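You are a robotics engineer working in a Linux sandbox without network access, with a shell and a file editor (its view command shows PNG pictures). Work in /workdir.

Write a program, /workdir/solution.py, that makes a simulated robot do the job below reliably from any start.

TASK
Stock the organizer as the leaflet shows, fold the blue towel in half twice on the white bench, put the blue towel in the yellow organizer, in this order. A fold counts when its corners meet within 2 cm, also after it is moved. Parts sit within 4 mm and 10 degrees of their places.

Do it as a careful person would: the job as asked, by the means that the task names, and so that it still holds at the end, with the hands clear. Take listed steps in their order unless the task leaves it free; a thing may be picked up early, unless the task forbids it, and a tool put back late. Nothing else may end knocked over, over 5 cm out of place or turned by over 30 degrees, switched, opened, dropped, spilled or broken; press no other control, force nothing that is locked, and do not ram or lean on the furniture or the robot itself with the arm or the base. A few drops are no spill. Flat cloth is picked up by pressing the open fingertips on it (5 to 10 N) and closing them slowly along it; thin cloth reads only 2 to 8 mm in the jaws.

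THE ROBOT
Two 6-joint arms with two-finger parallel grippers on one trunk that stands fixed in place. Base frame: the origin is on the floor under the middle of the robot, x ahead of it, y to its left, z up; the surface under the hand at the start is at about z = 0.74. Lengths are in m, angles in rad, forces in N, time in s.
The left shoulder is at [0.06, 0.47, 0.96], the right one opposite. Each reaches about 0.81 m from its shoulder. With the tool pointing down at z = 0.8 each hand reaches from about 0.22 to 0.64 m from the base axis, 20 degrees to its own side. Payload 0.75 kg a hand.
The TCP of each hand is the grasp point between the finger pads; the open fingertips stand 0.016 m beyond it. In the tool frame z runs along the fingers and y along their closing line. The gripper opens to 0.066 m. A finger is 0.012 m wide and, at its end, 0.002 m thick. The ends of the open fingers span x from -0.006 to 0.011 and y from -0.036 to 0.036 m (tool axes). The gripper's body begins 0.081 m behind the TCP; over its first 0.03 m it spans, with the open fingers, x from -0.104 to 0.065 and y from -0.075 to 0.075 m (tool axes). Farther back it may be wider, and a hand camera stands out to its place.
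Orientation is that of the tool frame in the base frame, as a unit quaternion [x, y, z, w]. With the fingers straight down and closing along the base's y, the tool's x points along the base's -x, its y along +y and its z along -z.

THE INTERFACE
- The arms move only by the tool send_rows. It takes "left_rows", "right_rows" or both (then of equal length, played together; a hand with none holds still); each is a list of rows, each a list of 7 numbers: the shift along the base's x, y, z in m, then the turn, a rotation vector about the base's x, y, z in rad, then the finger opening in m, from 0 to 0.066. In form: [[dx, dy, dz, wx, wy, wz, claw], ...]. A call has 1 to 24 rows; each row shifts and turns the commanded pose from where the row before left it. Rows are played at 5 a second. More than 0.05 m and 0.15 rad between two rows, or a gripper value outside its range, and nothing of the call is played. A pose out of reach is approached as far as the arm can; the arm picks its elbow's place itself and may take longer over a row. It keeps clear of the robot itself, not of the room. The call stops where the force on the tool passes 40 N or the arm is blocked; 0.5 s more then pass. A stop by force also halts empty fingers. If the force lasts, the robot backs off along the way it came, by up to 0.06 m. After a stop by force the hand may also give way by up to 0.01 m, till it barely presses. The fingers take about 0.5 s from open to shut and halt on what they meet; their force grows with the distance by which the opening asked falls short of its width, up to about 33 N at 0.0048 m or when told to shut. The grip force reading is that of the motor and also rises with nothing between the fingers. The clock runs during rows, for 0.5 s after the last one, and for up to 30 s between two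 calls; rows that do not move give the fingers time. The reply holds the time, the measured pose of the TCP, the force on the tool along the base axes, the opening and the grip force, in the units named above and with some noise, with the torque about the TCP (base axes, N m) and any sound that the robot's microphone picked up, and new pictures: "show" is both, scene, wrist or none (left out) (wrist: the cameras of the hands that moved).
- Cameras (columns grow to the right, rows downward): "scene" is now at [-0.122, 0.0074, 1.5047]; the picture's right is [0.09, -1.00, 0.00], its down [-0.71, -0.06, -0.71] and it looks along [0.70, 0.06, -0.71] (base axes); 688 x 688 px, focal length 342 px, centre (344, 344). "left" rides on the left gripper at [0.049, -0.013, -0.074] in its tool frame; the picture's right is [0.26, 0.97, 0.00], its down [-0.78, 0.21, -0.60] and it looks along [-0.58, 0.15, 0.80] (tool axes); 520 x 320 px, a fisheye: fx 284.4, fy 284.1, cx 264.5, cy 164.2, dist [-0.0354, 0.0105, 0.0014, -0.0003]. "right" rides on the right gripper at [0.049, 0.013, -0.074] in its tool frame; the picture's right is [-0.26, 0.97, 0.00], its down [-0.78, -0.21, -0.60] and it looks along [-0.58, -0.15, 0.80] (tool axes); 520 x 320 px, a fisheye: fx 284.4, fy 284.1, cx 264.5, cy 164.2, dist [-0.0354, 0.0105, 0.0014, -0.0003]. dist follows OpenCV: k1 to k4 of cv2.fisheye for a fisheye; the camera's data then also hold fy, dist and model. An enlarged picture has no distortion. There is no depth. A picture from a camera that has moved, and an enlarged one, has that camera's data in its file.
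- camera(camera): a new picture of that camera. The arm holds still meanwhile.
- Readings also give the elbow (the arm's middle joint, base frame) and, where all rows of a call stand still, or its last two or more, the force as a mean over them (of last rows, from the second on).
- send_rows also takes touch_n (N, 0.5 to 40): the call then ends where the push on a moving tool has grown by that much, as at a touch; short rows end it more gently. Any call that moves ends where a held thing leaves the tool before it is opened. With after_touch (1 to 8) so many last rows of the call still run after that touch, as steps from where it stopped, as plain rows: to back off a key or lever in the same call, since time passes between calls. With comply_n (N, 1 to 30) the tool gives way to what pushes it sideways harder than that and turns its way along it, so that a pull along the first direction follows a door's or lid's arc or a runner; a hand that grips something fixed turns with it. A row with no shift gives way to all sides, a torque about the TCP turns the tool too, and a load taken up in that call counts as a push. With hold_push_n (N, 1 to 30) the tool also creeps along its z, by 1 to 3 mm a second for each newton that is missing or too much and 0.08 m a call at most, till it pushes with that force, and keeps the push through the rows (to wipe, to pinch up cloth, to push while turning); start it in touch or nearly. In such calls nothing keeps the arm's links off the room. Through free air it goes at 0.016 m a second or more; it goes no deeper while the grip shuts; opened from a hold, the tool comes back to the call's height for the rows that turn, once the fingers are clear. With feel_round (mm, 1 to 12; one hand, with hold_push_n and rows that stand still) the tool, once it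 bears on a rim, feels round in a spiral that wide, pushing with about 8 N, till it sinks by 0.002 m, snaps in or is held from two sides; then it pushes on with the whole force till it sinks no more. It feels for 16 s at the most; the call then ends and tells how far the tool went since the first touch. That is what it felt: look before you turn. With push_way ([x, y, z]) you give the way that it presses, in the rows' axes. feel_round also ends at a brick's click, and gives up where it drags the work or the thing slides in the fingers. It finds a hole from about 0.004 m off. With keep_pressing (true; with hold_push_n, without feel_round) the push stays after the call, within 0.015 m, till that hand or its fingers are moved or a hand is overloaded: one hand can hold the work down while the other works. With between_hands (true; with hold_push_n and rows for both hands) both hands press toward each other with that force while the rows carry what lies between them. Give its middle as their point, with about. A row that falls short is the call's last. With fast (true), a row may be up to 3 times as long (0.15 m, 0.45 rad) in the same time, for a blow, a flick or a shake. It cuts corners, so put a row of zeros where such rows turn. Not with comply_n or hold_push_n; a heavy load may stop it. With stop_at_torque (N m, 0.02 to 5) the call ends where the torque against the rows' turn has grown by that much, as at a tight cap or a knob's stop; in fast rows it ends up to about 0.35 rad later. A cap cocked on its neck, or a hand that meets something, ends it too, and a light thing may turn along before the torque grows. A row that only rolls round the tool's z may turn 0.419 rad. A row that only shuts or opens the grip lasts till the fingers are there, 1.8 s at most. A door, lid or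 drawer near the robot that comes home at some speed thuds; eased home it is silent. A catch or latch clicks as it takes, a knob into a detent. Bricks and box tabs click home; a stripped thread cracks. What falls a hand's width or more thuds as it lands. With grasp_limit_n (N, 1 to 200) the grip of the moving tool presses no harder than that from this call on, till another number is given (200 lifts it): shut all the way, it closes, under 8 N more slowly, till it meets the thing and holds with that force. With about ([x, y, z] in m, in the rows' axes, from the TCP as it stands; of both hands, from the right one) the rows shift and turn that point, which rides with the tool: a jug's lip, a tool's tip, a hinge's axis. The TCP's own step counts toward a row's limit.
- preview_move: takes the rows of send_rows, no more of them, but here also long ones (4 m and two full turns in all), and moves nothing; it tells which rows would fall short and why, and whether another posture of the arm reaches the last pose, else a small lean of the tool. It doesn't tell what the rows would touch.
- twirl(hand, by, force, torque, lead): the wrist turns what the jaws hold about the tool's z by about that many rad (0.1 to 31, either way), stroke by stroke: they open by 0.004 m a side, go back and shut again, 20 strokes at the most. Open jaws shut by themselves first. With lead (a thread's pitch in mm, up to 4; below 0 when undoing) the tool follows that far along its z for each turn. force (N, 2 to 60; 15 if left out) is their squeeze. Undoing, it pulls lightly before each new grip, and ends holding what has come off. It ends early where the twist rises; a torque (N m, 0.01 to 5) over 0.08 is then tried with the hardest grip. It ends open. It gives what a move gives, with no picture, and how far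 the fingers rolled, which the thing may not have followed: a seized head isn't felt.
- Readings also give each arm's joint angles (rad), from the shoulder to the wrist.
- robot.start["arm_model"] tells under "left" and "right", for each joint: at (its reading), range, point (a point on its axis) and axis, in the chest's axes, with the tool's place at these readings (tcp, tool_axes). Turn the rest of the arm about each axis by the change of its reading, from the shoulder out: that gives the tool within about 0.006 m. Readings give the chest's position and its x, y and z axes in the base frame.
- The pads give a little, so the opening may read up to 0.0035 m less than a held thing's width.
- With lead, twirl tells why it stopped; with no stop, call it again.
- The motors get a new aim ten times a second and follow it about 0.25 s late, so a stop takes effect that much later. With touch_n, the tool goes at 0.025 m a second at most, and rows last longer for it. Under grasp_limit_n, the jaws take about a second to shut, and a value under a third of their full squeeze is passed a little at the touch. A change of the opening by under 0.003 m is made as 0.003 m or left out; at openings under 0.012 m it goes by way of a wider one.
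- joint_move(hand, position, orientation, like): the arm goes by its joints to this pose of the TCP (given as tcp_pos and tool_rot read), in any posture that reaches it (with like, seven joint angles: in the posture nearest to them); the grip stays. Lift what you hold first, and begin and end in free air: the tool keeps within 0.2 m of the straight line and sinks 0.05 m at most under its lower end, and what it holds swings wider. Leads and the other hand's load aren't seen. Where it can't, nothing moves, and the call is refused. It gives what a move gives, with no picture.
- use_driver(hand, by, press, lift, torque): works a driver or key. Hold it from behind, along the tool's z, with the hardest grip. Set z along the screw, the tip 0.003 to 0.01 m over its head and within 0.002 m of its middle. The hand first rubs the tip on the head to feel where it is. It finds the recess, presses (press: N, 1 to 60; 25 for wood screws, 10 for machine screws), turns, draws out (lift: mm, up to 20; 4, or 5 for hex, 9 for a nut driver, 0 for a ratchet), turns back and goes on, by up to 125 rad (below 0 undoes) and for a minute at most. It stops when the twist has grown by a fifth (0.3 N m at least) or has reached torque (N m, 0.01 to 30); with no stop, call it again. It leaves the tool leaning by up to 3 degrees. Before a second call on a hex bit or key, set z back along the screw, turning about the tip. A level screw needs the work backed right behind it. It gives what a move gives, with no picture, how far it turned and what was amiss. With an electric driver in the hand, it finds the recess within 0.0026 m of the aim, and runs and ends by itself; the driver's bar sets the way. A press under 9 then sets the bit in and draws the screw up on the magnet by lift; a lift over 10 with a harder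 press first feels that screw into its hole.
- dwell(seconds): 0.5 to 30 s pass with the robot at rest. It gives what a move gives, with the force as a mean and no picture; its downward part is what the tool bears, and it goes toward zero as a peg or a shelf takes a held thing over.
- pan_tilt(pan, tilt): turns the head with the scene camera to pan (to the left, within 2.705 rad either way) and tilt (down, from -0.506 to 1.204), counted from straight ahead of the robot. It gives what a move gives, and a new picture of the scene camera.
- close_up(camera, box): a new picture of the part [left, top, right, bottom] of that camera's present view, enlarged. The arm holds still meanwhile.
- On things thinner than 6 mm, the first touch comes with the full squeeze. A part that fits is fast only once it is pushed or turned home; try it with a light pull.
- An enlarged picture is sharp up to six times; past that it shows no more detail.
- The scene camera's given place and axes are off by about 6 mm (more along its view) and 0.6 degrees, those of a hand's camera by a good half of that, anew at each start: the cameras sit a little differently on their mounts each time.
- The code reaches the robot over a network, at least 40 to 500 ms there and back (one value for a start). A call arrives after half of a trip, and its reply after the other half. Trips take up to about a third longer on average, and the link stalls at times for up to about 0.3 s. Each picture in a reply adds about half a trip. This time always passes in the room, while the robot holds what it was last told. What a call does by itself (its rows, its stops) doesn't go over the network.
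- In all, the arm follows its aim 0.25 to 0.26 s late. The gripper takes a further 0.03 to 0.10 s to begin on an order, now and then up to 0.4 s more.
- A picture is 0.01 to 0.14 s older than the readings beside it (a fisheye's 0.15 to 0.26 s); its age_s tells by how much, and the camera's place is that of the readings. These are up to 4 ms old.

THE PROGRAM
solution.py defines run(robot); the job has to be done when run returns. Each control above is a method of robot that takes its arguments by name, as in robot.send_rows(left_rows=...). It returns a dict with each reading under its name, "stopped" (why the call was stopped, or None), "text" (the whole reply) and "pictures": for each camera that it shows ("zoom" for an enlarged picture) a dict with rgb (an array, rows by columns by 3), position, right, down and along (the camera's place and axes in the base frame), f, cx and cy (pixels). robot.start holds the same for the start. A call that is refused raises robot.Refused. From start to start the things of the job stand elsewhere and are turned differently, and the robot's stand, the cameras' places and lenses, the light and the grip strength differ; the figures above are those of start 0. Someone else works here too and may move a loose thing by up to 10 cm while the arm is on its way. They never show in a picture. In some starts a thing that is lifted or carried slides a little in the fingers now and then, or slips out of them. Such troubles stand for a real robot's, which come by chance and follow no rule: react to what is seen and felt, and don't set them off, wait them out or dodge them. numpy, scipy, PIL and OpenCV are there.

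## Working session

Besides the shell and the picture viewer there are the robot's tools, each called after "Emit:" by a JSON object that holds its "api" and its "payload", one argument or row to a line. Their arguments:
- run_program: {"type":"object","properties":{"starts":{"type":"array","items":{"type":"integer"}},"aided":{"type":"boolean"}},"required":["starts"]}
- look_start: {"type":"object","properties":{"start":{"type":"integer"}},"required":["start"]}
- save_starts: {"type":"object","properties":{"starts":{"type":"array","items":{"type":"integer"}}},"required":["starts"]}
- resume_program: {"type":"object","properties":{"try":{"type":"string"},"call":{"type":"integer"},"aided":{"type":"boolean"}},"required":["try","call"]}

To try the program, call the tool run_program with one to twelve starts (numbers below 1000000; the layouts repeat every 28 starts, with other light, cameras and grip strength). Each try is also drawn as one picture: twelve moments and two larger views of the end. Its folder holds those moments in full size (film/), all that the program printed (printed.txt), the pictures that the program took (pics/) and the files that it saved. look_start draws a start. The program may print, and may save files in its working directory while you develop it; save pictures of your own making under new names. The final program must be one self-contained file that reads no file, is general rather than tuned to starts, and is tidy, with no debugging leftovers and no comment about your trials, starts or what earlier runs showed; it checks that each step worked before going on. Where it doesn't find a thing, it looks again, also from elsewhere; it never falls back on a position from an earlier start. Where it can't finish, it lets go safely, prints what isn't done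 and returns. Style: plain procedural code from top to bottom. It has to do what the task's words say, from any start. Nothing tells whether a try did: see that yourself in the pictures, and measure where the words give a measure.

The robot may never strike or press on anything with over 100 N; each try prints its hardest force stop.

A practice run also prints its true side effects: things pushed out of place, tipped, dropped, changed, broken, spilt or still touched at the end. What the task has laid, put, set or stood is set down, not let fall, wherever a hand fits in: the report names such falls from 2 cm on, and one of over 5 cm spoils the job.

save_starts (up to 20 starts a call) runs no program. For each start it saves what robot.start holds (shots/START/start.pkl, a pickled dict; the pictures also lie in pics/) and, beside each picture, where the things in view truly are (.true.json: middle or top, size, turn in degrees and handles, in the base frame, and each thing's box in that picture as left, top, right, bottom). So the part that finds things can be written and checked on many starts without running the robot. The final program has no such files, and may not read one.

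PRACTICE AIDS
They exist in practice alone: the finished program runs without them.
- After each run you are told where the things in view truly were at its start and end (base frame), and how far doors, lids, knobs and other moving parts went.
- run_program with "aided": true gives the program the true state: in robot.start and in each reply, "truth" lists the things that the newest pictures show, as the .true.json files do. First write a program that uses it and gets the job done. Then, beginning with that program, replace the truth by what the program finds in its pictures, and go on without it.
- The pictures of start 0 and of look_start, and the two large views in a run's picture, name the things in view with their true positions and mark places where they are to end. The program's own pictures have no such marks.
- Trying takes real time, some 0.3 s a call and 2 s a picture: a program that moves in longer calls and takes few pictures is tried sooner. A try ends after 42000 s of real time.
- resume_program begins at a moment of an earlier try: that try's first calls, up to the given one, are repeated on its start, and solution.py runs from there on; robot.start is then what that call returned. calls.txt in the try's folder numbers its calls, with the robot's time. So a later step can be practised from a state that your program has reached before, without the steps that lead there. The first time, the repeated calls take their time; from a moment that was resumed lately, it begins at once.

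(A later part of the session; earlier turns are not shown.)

View /workdir/view/a.png

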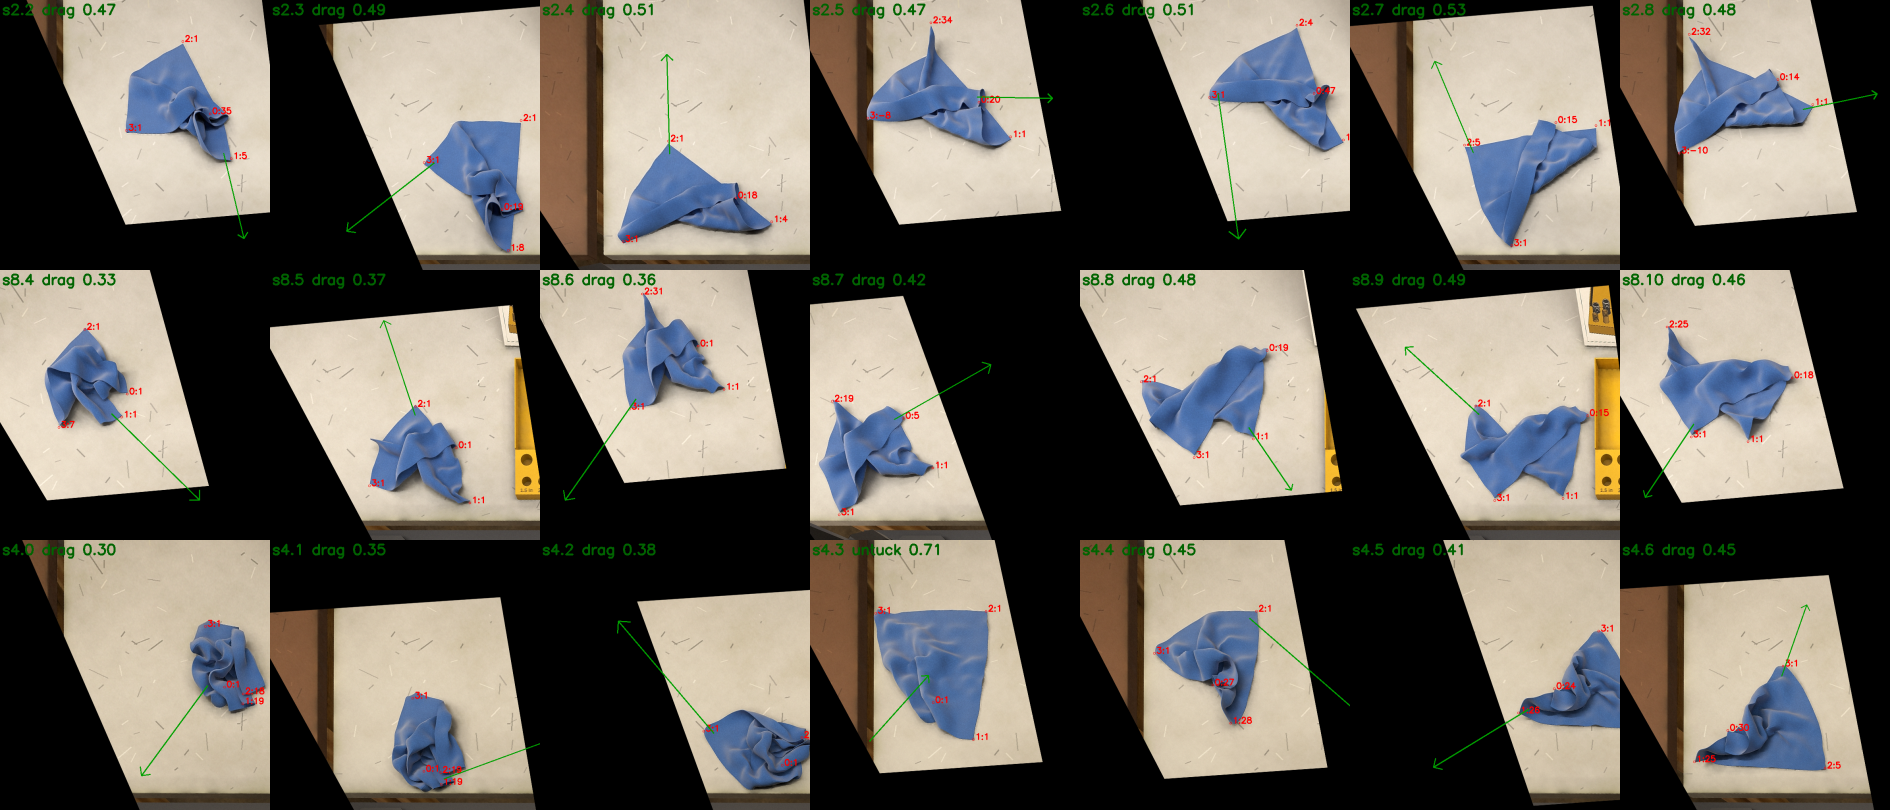

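```bash
cd /workdir; ls -la dev; ls runs | tail -30
```

```text
total 48792
drwxr-xr-x 2 agent agent     4096 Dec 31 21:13 .
drwxr-xr-x 9 agent agent     4096 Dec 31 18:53 ..
-rw-r--r-- 1 agent agent      487 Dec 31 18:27 an1.py
-rw-r--r-- 1 agent agent     1900 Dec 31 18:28 an2.py
-rw-r--r-- 1 agent agent     2489 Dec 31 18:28 an3.py
-rw-r--r-- 1 agent agent      809 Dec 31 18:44 an4.py
-rw-r--r-- 1 agent agent     1464 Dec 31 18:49 an5.py
-rwxr-xr-x 1 agent agent      154 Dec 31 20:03 b.sh
-rw-r--r-- 1 agent agent     1449 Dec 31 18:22 base.py
-rw-r--r-- 1 agent agent 49787014 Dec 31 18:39 cal0.pkl
-rw-r--r-- 1 agent agent     3384 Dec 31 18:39 cal0.py
-rw-r--r-- 1 agent agent     3018 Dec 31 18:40 cal1.py
-rw-r--r-- 1 agent agent      958 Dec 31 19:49 crop.py
-rw-r--r-- 1 agent agent     1765 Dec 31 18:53 e1.py
-rw-r--r-- 1 agent agent     2057 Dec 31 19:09 e2.py
-rw-r--r-- 1 agent agent     2517 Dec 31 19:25 e3.py
-rw-r--r-- 1 agent agent      662 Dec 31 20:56 e4.py
-rw-r--r-- 1 agent agent     7279 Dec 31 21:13 e5.py
-rw-r--r-- 1 agent agent     1741 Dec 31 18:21 kin0.py
-rw-r--r-- 1 agent agent     3069 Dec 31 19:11 mock.py
-rw-r--r-- 1 agent agent      668 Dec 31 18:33 mont.py
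-rw-r--r-- 1 agent agent     1994 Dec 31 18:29 motion.py
-rw-r--r-- 1 agent agent    20301 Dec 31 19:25 p1_core.py
-rw-r--r-- 1 agent agent    11095 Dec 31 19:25 p4_towel.py
-rw-r--r-- 1 agent agent        2 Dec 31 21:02 queue.json
-rw-r--r-- 1 agent agent      509 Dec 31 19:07 s1.py
-rw-r--r-- 1 agent agent      936 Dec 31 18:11 sheet0.py
-rw-r--r-- 1 agent agent      738 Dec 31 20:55 show.py
-rw-r--r-- 1 agent agent     1361 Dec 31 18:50 t1.py
-rw-r--r-- 1 agent agent      537 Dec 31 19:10 tops.py
-rw-r--r-- 1 agent agent      911 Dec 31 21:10 tx1.py
-rw-r--r-- 1 agent agent     1437 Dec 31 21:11 tx2.py
-rw-r--r-- 1 agent agent     1240 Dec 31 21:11 tx3.py
-rw-r--r-- 1 agent agent     2664 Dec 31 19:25 x_dev.py
-rw-r--r-- 1 agent agent     4142 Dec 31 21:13 x_fold.py
010_start8
011_start0
011_start1
011_start2
011_start3
011_start4
011_start7
012_start0
012_start1
012_start2
012_start3
012_start7
013_start0
013_start1
013_start2
013_start3
013_start6
013_start7
014_start6
015_start6
016_start6
017_start6
018_start0
018_start1
018_start2
018_start3
018_start4
018_start6
018_start7
018_start8
```

```bash
cd /workdir; cat dev/p1_core.py
```

```text
import cv2
import numpy as np
from scipy.optimize import least_squares
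from scipy.spatial import cKDTree
from scipy.spatial.transform import Rotation

# ---------------------------------------------------------------- the robot and the bench

BENCH = 0.74
SHOULDER = {'left': np.array([0.06, 0.47, 0.96]), 'right': np.array([0.06, -0.47, 0.96])}
SIDE = {'left': 1, 'right': -1}
UPPER_ARM, BEND, FOREARM, HAND = np.hypot(0.0595, 0.3), np.arctan2(0.0595, 0.3), 0.3, 0.1998
REACH = 0.59                 # the farthest that the wrist is sent from the shoulder
TIP = 0.016                  # the fingertips beyond the TCP
OPEN = 0.066
DOWN = np.diag([-1.0, 1.0, -1.0])
UP = np.array([0.0, 0.0, 1.0])

# What is known of each arm (readings, friction state, calibration) and of the scene camera.
ARM = {hand: {'slack': np.zeros(6), 'grip': OPEN, 'error': np.zeros(14)} for hand in SHOULDER}
SCENE = {'error': np.zeros(6)}


class GiveUp(Exception):
    """A step can't be finished."""


# ---------------------------------------------------------------- geometry

def rot(vector):
    return Rotation.from_rotvec(vector).as_matrix()


def rot_y(angle):
    c, s = np.cos(angle), np.sin(angle)
    return np.array([[c, 0, s], [0, 1, 0], [-s, 0, c]])


def rot_z(angle):
    c, s = np.cos(angle), np.sin(angle)
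    return np.array([[c, -s, 0], [s, c, 0], [0, 0, 1]])


def norm(vectors):
    return np.linalg.norm(vectors, axis=-1)


def unit(vectors):
    return vectors / np.maximum(norm(vectors), 1e-12)[..., None]


def wrap(angle):
    return (angle + np.pi) % (2 * np.pi) - np.pi


def bearing(vector):
    return np.arctan2(vector[1], vector[0])


def heading(angle):
    return np.array([np.cos(angle), np.sin(angle)])


def at(point, z):
    return np.array([point[0], point[1], z])


def tool(yaw, tilt=0.0):
    """Fingers down, closing across the heading yaw, their tips tilted toward that heading."""
    return rot_z(yaw) @ rot_y(-tilt) @ DOWN


def turn_between(a, b):
    return Rotation.from_matrix(b @ a.T).as_rotvec()


def yaw_of(hand, pose):
    """The hand's yaw, counted so that it lies within the wrist's range round the arm's own bearing."""
    outward = bearing(pose[0] - HAND * pose[1][:, 2] - SHOULDER[hand])
    return outward + wrap(bearing(pose[1][:, 1]) - np.pi / 2 - outward)


def line(hand, start, end, step=0.035, turn=0.13):
    """Poses along the straight way between two poses, without the first."""
    shift, swing = end[0] - start[0], yaw_of(hand, end) - yaw_of(hand, start)
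    lean = turn_between(start[1], rot_z(-swing) @ end[1])
    count = max(1, int(np.ceil(max(norm(shift) / step, np.hypot(swing, norm(lean)) / turn))))
    return [(start[0] + shift * t, rot_z(swing * t) @ rot(lean * t) @ start[1]) for t in np.arange(1, count + 1) / count]


# ---------------------------------------------------------------- the arm's model

def forward(hand, q):
    upper = rot_z(q[0]) @ rot_y(q[1])
    fore = upper @ rot_y(q[2])
    axes = fore @ rot_z(q[3]) @ rot_y(q[4]) @ rot_z(q[5])
    return SHOULDER[hand] + upper @ [0.0595, 0, 0.3] + FOREARM * fore[:, 2] + HAND * axes[:, 2], axes


def inverse(hand, position, axes):
    wrist = position - HAND * axes[:, 2] - SHOULDER[hand]
    fold = np.arccos(np.clip((wrist @ wrist - UPPER_ARM ** 2 - FOREARM ** 2) / (2 * UPPER_ARM * FOREARM), -1, 1))
    waist = bearing(wrist)
    lift = (np.arctan2(norm(wrist[:2]), wrist[2]) - BEND
            - np.arctan2(FOREARM * np.sin(fold), UPPER_ARM + FOREARM * np.cos(fold)))
    rest = (rot_z(waist) @ rot_y(lift + fold + BEND)).T @ axes
    return np.array([waist, lift, fold + BEND, bearing(rest[:, 2]), np.arccos(np.clip(rest[2, 2], -1, 1)),
                     np.arctan2(rest[2, 1], -rest[2, 0])])


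def reaches(hand, position, axes):
    span = norm(position - HAND * axes[:, 2] - SHOULDER[hand])
    q = inverse(hand, position, axes)
    return 0.16 < span < REACH and abs(q[3]) < 1.6 and 0.25 < q[4] < 2.08 and abs(q[5]) < 2.9


def joint_error(q, error):
    """How far the joints truly are from their readings: an offset each, and a sag under the arm's weight."""
    upper, fore, hand = np.sin([q[1] + BEND, q[1] + q[2], q[1] + q[2] + q[4]])
    sag = error[12:14] * [(upper + 0.7 * fore + 0.15 * hand) / 1.5 - 0.8, fore + 0.2 * hand - 1]
    return error[:6] + [0, sag[0], sag[1], 0, 0, 0]


def true_pose(hand, read, error):
    q = inverse(hand, *read)
    return forward(hand, q + joint_error(q, error))


def read_joints(hand, pose):
    """The joint readings at which the tool truly has this pose."""
    q, error = inverse(hand, *pose), ARM[hand]['error']
    return q - joint_error(q - joint_error(q, error), error)


def lead(q, slack):
    """How far the command has to run ahead of the joints, slack being the way (-1 to 1) they last went."""
    out = UPPER_ARM * np.sin(q[1] + BEND) + FOREARM * np.sin(q[1] + q[2]) + HAND * np.sin(q[1] + q[2] + q[4])
    band = np.array([0.002, np.interp(out, [0.3, 0.4, 0.55], [0.013, 0.016, 0.02]), 0.007, 0.002, 0.002, 0.001])
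    return slack * band + [0, np.interp(out, [0.35, 0.55], [0, -0.016]), 0, 0, 0, 0]


def tcp(hand):
    return true_pose(hand, ARM[hand]['read'], ARM[hand]['error'])


# ---------------------------------------------------------------- cameras

def given_camera(picture):
    camera = dict(picture, pos=np.array(picture['position']))
    camera['axes'] = np.column_stack([picture['right'], picture['down'], picture['along']])
    return camera


def scene_camera(picture, error):
    camera = given_camera(picture)
    camera.update(pos=camera['pos'] + error[:3], axes=rot(error[3:]) @ camera['axes'])
    return camera


def hand_camera(picture, hand, read, error):
    camera = given_camera(picture)
    position, axes = true_pose(hand, read, error)
    camera.update(pos=position + axes @ ((camera['pos'] - read[0]) @ read[1] + error[6:9]),
                  axes=axes @ rot(error[9:12]) @ read[1].T @ camera['axes'])
    return camera


def lens(camera, angle):
    return 1 + sum(k * angle ** (2 * i + 2) for i, k in enumerate(camera['dist']))


def project(camera, points):
    local = (points - camera['pos']) @ camera['axes']
    if 'dist' in camera:
        radius = np.maximum(norm(local[..., :2]), 1e-9)
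        angle = np.arctan2(radius, local[..., 2])
        scale = angle * lens(camera, angle) / radius
    else:
        scale = 1 / np.maximum(local[..., 2], 1e-6)
    return local[..., :2] * scale[..., None] * [camera['f'], camera.get('fy', camera['f'])] + [camera['cx'], camera['cy']]


def rays(camera, pixels):
    flat = (np.asarray(pixels) - [camera['cx'], camera['cy']]) / [camera['f'], camera.get('fy', camera['f'])]
    depth = np.ones(flat.shape[:-1])
    if 'dist' in camera:
        angle = bent = np.maximum(norm(flat), 1e-9)
        for _ in range(6):
            angle = bent / lens(camera, angle)
        depth = bent / np.tan(angle)
    return unit(np.concatenate([flat, depth[..., None]], -1)) @ camera['axes'].T


def on_level(origin, directions, z=BENCH):
    return origin + directions * ((z - origin[2]) / np.minimum(directions[..., 2], -0.05))[..., None]


def sample(camera, points, image=None, outside=0):
    """The picture's values where these points (a grid) appear in it."""
    pixels = project(camera, points).astype(np.float32)
    return cv2.remap(camera['rgb'] if image is None else image, pixels[..., 0], pixels[..., 1], cv2.INTER_LINEAR,
                     borderValue=outside)


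def level_grid(middle, half, pitch, z=BENCH):
    steps = np.arange(-half, half, pitch)
    return np.stack(np.broadcast_arrays(middle[0] + steps[:, None], middle[1] + steps[None], z), -1)


def box_around(camera, points):
    pixels = project(camera, np.asarray(points))
    size = camera['rgb'].shape[1::-1]
    low, high = np.clip(pixels.min(0), 0, np.subtract(size, 12)), np.clip(pixels.max(0), 12, size)
    return [int(low[0]), int(low[1]), int(max(high[0], low[0] + 12)), int(max(high[1], low[1] + 12))]


def scene_zoom(robot, middle, half):
    """An enlarged picture of the scene camera round a point."""
    camera = scene_camera(SCENE['picture'], SCENE['error'])
    corners = [middle + half * (a * camera['axes'][:, 0] + b * camera['axes'][:, 1]) for a in (-1, 1) for b in (-1, 1)]
    picture = note(robot.close_up(camera='scene', box=box_around(camera, corners)))['pictures']['zoom']
    return scene_camera(picture, SCENE['error'])


def hand_view(robot, hand):
    picture = note(robot.camera(camera=hand))['pictures'][hand]
    return hand_camera(picture, hand, ARM[hand]['read'], ARM[hand]['error'])


# ---------------------------------------------------------------- moving

def note(reply):
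    for hand, arm in ARM.items():
        if hand + '_tcp_pos' in reply:
            arm['read'] = np.array(reply[hand + '_tcp_pos']), Rotation.from_quat(reply[hand + '_tool_rot']).as_matrix()
            arm['width'] = reply[hand + '_grip_width']
            arm['force'] = np.array(reply[hand + '_wrist_force'])
    return reply


def send(robot, commands, grips, **options):
    """Plays each hand's list of command poses, the first of which is where its command stands."""
    rows = {hand: [] for hand in commands}
    for k in range(1, len(next(iter(commands.values())))):
        steps = {hand: np.r_[poses[k][0] - poses[k - 1][0], turn_between(poses[k - 1][1], poses[k][1])]
                 for hand, poses in commands.items()}
        parts = int(max(max(norm(s[:3]) / 0.049, norm(s[3:]) / 0.147) for s in steps.values())) + 1
        for hand, step in steps.items():
            rows[hand] += [[*map(float, step / parts), float(grips[hand][k - 1])]] * parts
    count = len(next(iter(rows.values())))
    for first in range(0, count, 24):
        asked = {hand + '_rows': rows[hand][first:first + 24] for hand in rows}
        asked.update({name: value for name, value in options.items() if name != 'show' or first + 24 >= count})
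        reply = note(robot.send_rows(**asked))
        for hand in rows:
            ARM[hand]['grip'] = asked[hand + '_rows'][-1][6]
        if reply['stopped']:
            break
    return reply


def follow(robot, paths, grip=None, **options):
    """Moves each hand through its true poses, with the command leading the joints by their friction."""
    count = max(map(len, paths.values()))
    commands, grips = {}, {}
    for hand, path in paths.items():
        arm = ARM[hand]
        q = inverse(hand, *arm['read'])
        commands[hand] = [forward(hand, q + lead(q, arm['slack']))]
        for pose in path + path[-1:] * (count - len(path)):
            before, q = q, read_joints(hand, pose)
            arm['slack'] = np.clip(arm['slack'] + (q - before) / 0.0015, -1, 1)
            commands[hand].append(forward(hand, q + lead(q, arm['slack'])))
        grips[hand] = np.broadcast_to(arm['grip'] if grip is None else grip, count)
    return send(robot, commands, grips, **options)


def move(robot, hand, position, axes, step=0.035, **options):
    return follow(robot, {hand: line(hand, tcp(hand), (np.array(position, float), axes), step)}, **options)


def move_through(robot, hand, poses, step=0.035, **options):
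    path = [tcp(hand)]
    for pose in poses:
        path += line(hand, path[-1], pose, step)
    return follow(robot, {hand: path[1:]}, **options)


def settle(robot, hand, position, axes, within=0.0015, tries=3):
    """Corrects what is left of a move."""
    for _ in range(tries):
        if norm(tcp(hand)[0] - position) < within:
            break
        move(robot, hand, position, axes)


def hold_still(robot, hand, grips, **options):
    """Rows that move only the fingers."""
    still = [ARM[hand]['read']] * (len(grips) + 1)
    return send(robot, {hand: still}, {hand: grips}, **options)


def parked(hand):
    """A pose in which the arm hides nothing of the bench from the scene camera."""
    return np.array([0.22, 0.72 * SIDE[hand], 1.02]), tool(0.7 * SIDE[hand])


# ---------------------------------------------------------------- calibration on the bench's scratches

def scratches(camera, middle, half):
    """The scratches near a point: for each its ray in the camera's axes, then numbers for its shade and direction."""
    grid = level_grid(middle, half, 0.001)
    colour = cv2.GaussianBlur(sample(camera, grid).astype(np.float32), (0, 0), 0.8) + 1
    grey = colour.mean(2)
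    bare = (np.ptp(colour, axis=2) < 0.33 * colour.max(2)) & (colour[..., 2] < 1.12 * colour[..., 0]) & (grey > 20)
    if bare.sum() < 1000:
        return np.zeros((0, 6))
    bare &= grey > 0.42 * np.percentile(grey[bare], 85)
    bare &= camera['pos'][2] - BENCH > 0.5 * norm(grid - camera['pos'])
    bare = cv2.erode(bare.astype(np.uint8), np.ones((7, 7)))
    contrast = np.log((grey + 0.5) / (cv2.medianBlur(np.clip(grey, 0, 255).astype(np.uint8), 17) + 1.0))
    found = []
    for shade, least in ((-1, 0.055), (1, 0.045)):
        count, labels, stats, _ = cv2.connectedComponentsWithStats((shade * contrast > least).astype(np.uint8))
        for label in np.flatnonzero((stats[:, 4] >= 10) & (stats[:, 4] < 250)):
            left, top, width, height = stats[label, :4]
            cells = tuple(np.add(np.nonzero(labels[top:top + height, left:left + width] == label), [[top], [left]]))
            weights = shade * contrast[cells]
            if not bare[cells].all() or weights.max() < 1.5 * least:
                continue
            spread, ways = np.linalg.eigh(np.cov(grid[cells][:, :2].T, aweights=weights))
            if spread[0] < 0.0016 ** 2:
                ray = unit((weights @ grid[cells] / weights.sum() - camera['pos']) @ camera['axes'])
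                length = min(np.sqrt(12 * spread[1]), 0.015)
                found.append([*ray, 0.05 * shade, *(0.8 * length * heading(2 * bearing(ways[:, 1])))])
    return np.array(found).reshape(-1, 6)


def laid_out(camera, marks):
    """The scratches' places on the bench, followed by their shades and directions."""
    return np.column_stack([on_level(camera['pos'], marks[:, :3] @ camera['axes'].T)[:, :2], marks[:, 3:]])


def finger_mask(pictures):
    """What stays dark in all of a hand's pictures."""
    grey = np.percentile([picture['rgb'].max(2) for picture in pictures], 70, axis=0).astype(np.float32)
    dark, light = np.percentile(grey, [12, 70])
    return cv2.GaussianBlur(grey, (0, 0), 0.6) < (dark + light) / 2


FINGER_CORNERS = np.array([[0.0072, -0.0334, TIP], [0.0072, 0.0334, TIP]])


def fingertip_pixels(camera, read, mask):
    """Where the outermost corners of the open fingers are in a hand's picture."""
    pixels, tips = np.column_stack([columns, rows]), []
    for corner in FINGER_CORNERS:
        tip, back = project(camera, read[0] + np.array([corner, corner - [0.003, 0, 0.02]]) @ read[1].T)
        near = pixels[norm(pixels - tip) < 28]
        if len(near) < 20:
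            return None
        height = near @ unit(tip - back)
        tips.append(near[height > height.max() - 0.7].mean(0))
    return np.array(tips)


def rough_error(hand, views, tree):
    """The joint offsets for the turn of the hand that lays most of its scratches on the scene camera's."""
    steps = np.radians(np.arange(-7.5, 7.6, 1.5))
    turns = Rotation.from_rotvec(np.stack(np.meshgrid(steps, steps, steps), -1).reshape(-1, 3)).as_matrix()
    score = np.zeros(len(turns))
    for picture, read, marks in views:
        camera, waist = given_camera(picture), rot_z(inverse(hand, *read)[0])
        turned = waist @ turns @ waist.T
        origins = (read[0] + turned @ (camera['pos'] - read[0]))[:, None]
        ways = np.einsum('tij,nj->tni', turned @ camera['axes'], marks[:, :3])
        places = (origins + ways * (BENCH - origins[..., 2:]) / ways[..., 2:])[..., :2]
        looks = np.broadcast_to(marks[:, 3:], (len(turns), len(marks), 3))
        score += np.exp(-0.5 * (tree.query(np.concatenate([places, looks], -1))[0] / 0.008) ** 2).sum(1)
    read = views[0][1]
    waist = rot_z(inverse(hand, *read)[0])
    best = waist @ turns[np.argmax(score)] @ waist.T
    return np.r_[inverse(hand, read[0], best @ read[1]) - inverse(hand, *read), np.zeros(8)]


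def fit_errors(scene_marks, views, tips):
    """Fits the errors of the scene camera and of both arms. Returns them, and each hand's count of matches."""
    def errors(x):
        return {'scene': x[:6], 'left': x[6:20], 'right': x[20:]}

    def mapped(x):
        return laid_out(scene_camera(SCENE['picture'], x[:6]), scene_marks)

    def seen(x):
        return np.vstack([laid_out(hand_camera(picture, hand, read, errors(x)[hand]), marks)
                          for hand in ARM for picture, read, marks in views[hand]])

    def misfit(x):
        parts = [((seen(x) - mapped(x)[nearest])[matched, :2] / 0.0012).ravel(), x / usual]
        for hand in ARM:
            if tips[hand] is not None:
                picture, read, _ = views[hand][0]
                position, axes = true_pose(hand, read, errors(x)[hand])
                corners = project(hand_camera(picture, hand, read, errors(x)[hand]), position + FINGER_CORNERS @ axes.T)
                parts.append((corners - tips[hand]).ravel() / 0.8)
        return np.concatenate(parts)

    usual = np.r_[[0.006] * 3, [0.008] * 3, np.tile([0.05] * 6 + [0.003] * 3 + [0.005] * 3 + [0.02] * 2, 2)]
    tree = cKDTree(mapped(np.zeros(6)))
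    x = np.concatenate([np.zeros(6)] + [rough_error(hand, views[hand], tree) for hand in ARM])
    for gate in (0.02, 0.014, 0.01, 0.007, 0.006, 0.005):
        gaps, nearest = cKDTree(mapped(x)).query(seen(x))
        matched = gaps < gate
        x = least_squares(misfit, x, loss='soft_l1', x_scale=usual, max_nfev=6).x
    close = norm((seen(x) - mapped(x)[nearest])[:, :2]) < 0.0015
    split = sum(len(marks) for _, _, marks in views['left'])
    return errors(x), {'left': close[:split].sum(), 'right': close[split:].sum()}


# For the left hand (the right one mirrors them): x, y, z, yaw, tilt.
SURVEY = [(0.36, 0.47, 0.93, 0.0, 0.0), (0.51, 0.47, 0.93, 0.0, 0.0), (0.59, 0.42, 0.92, -0.8, 0.0),
          (0.67, 0.40, 0.94, -0.15, 0.45), (0.52, 0.38, 0.96, -0.2, -0.35), (0.52, 0.31, 0.93, 0.8, 0.0),
          (0.41, 0.44, 0.92, 1.2, 0.0), (0.43, 0.27, 0.92, -0.5, 0.0), (0.36, 0.33, 0.92, -1.5, 0.0)]


def calibrate(robot):
    """Finds how far the arms and the cameras are from where they are read."""
    follow(robot, {hand: line(hand, tcp(hand), parked(hand), 0.045) for hand in ARM})
    SCENE['picture'] = note(robot.pan_tilt(pan=0.08, tilt=0.85))['pictures']['scene']
    SCENE['bench'] = [scene_zoom(robot, np.array([0.55, y, BENCH]), 0.31) for y in (0.5, 0.05, -0.38)]
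    scene_marks = np.vstack([scratches(camera, (0.58, y), 0.38) for camera, y in zip(SCENE['bench'], (0.5, 0.05, -0.38))])
    views = {hand: [] for hand in ARM}
    for shift in ([0, 0, 0], [-0.03, -0.06, 0.03], [0.0, 0.07, 0.0]):
        for x, y, z, yaw, tilt in SURVEY:
            goals = {hand: ((np.array([x, y, z]) + shift) * [1, SIDE[hand], 1], tool(yaw * SIDE[hand], tilt)) for hand in ARM}
            follow(robot, {hand: line(hand, tcp(hand), goals[hand], 0.04) for hand in ARM})
            pictures = send(robot, {hand: [ARM[hand]['read']] * 2 for hand in ARM}, {hand: [OPEN] for hand in ARM},
                            show='wrist')['pictures']
            for hand in ARM:
                camera = given_camera(pictures[hand])
                marks = scratches(camera, camera['pos'] + 0.15 * camera['axes'][:, 2], 0.36)
                views[hand].append((pictures[hand], ARM[hand]['read'], marks))
        tips = {}
        for hand in ARM:
            ARM[hand]['fingers'] = finger_mask([view[0] for view in views[hand]])
            tips[hand] = fingertip_pixels(given_camera(views[hand][0][0]), views[hand][0][1], ARM[hand]['fingers'])
        errors, matches = fit_errors(scene_marks, views, tips)
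        if min(matches.values()) >= 35:
            break
    else:
        raise GiveUp('the hands could not be located over the bench')
    SCENE['error'] = errors['scene']
    SCENE['bench'] = [scene_camera(camera, SCENE['error']) for camera in SCENE['bench']]
    for hand in ARM:
        ARM[hand]['error'] = errors[hand]
    return {hand: [hand_camera(picture, hand, read, errors[hand]) for picture, read, _ in views[hand]] for hand in ARM}
```

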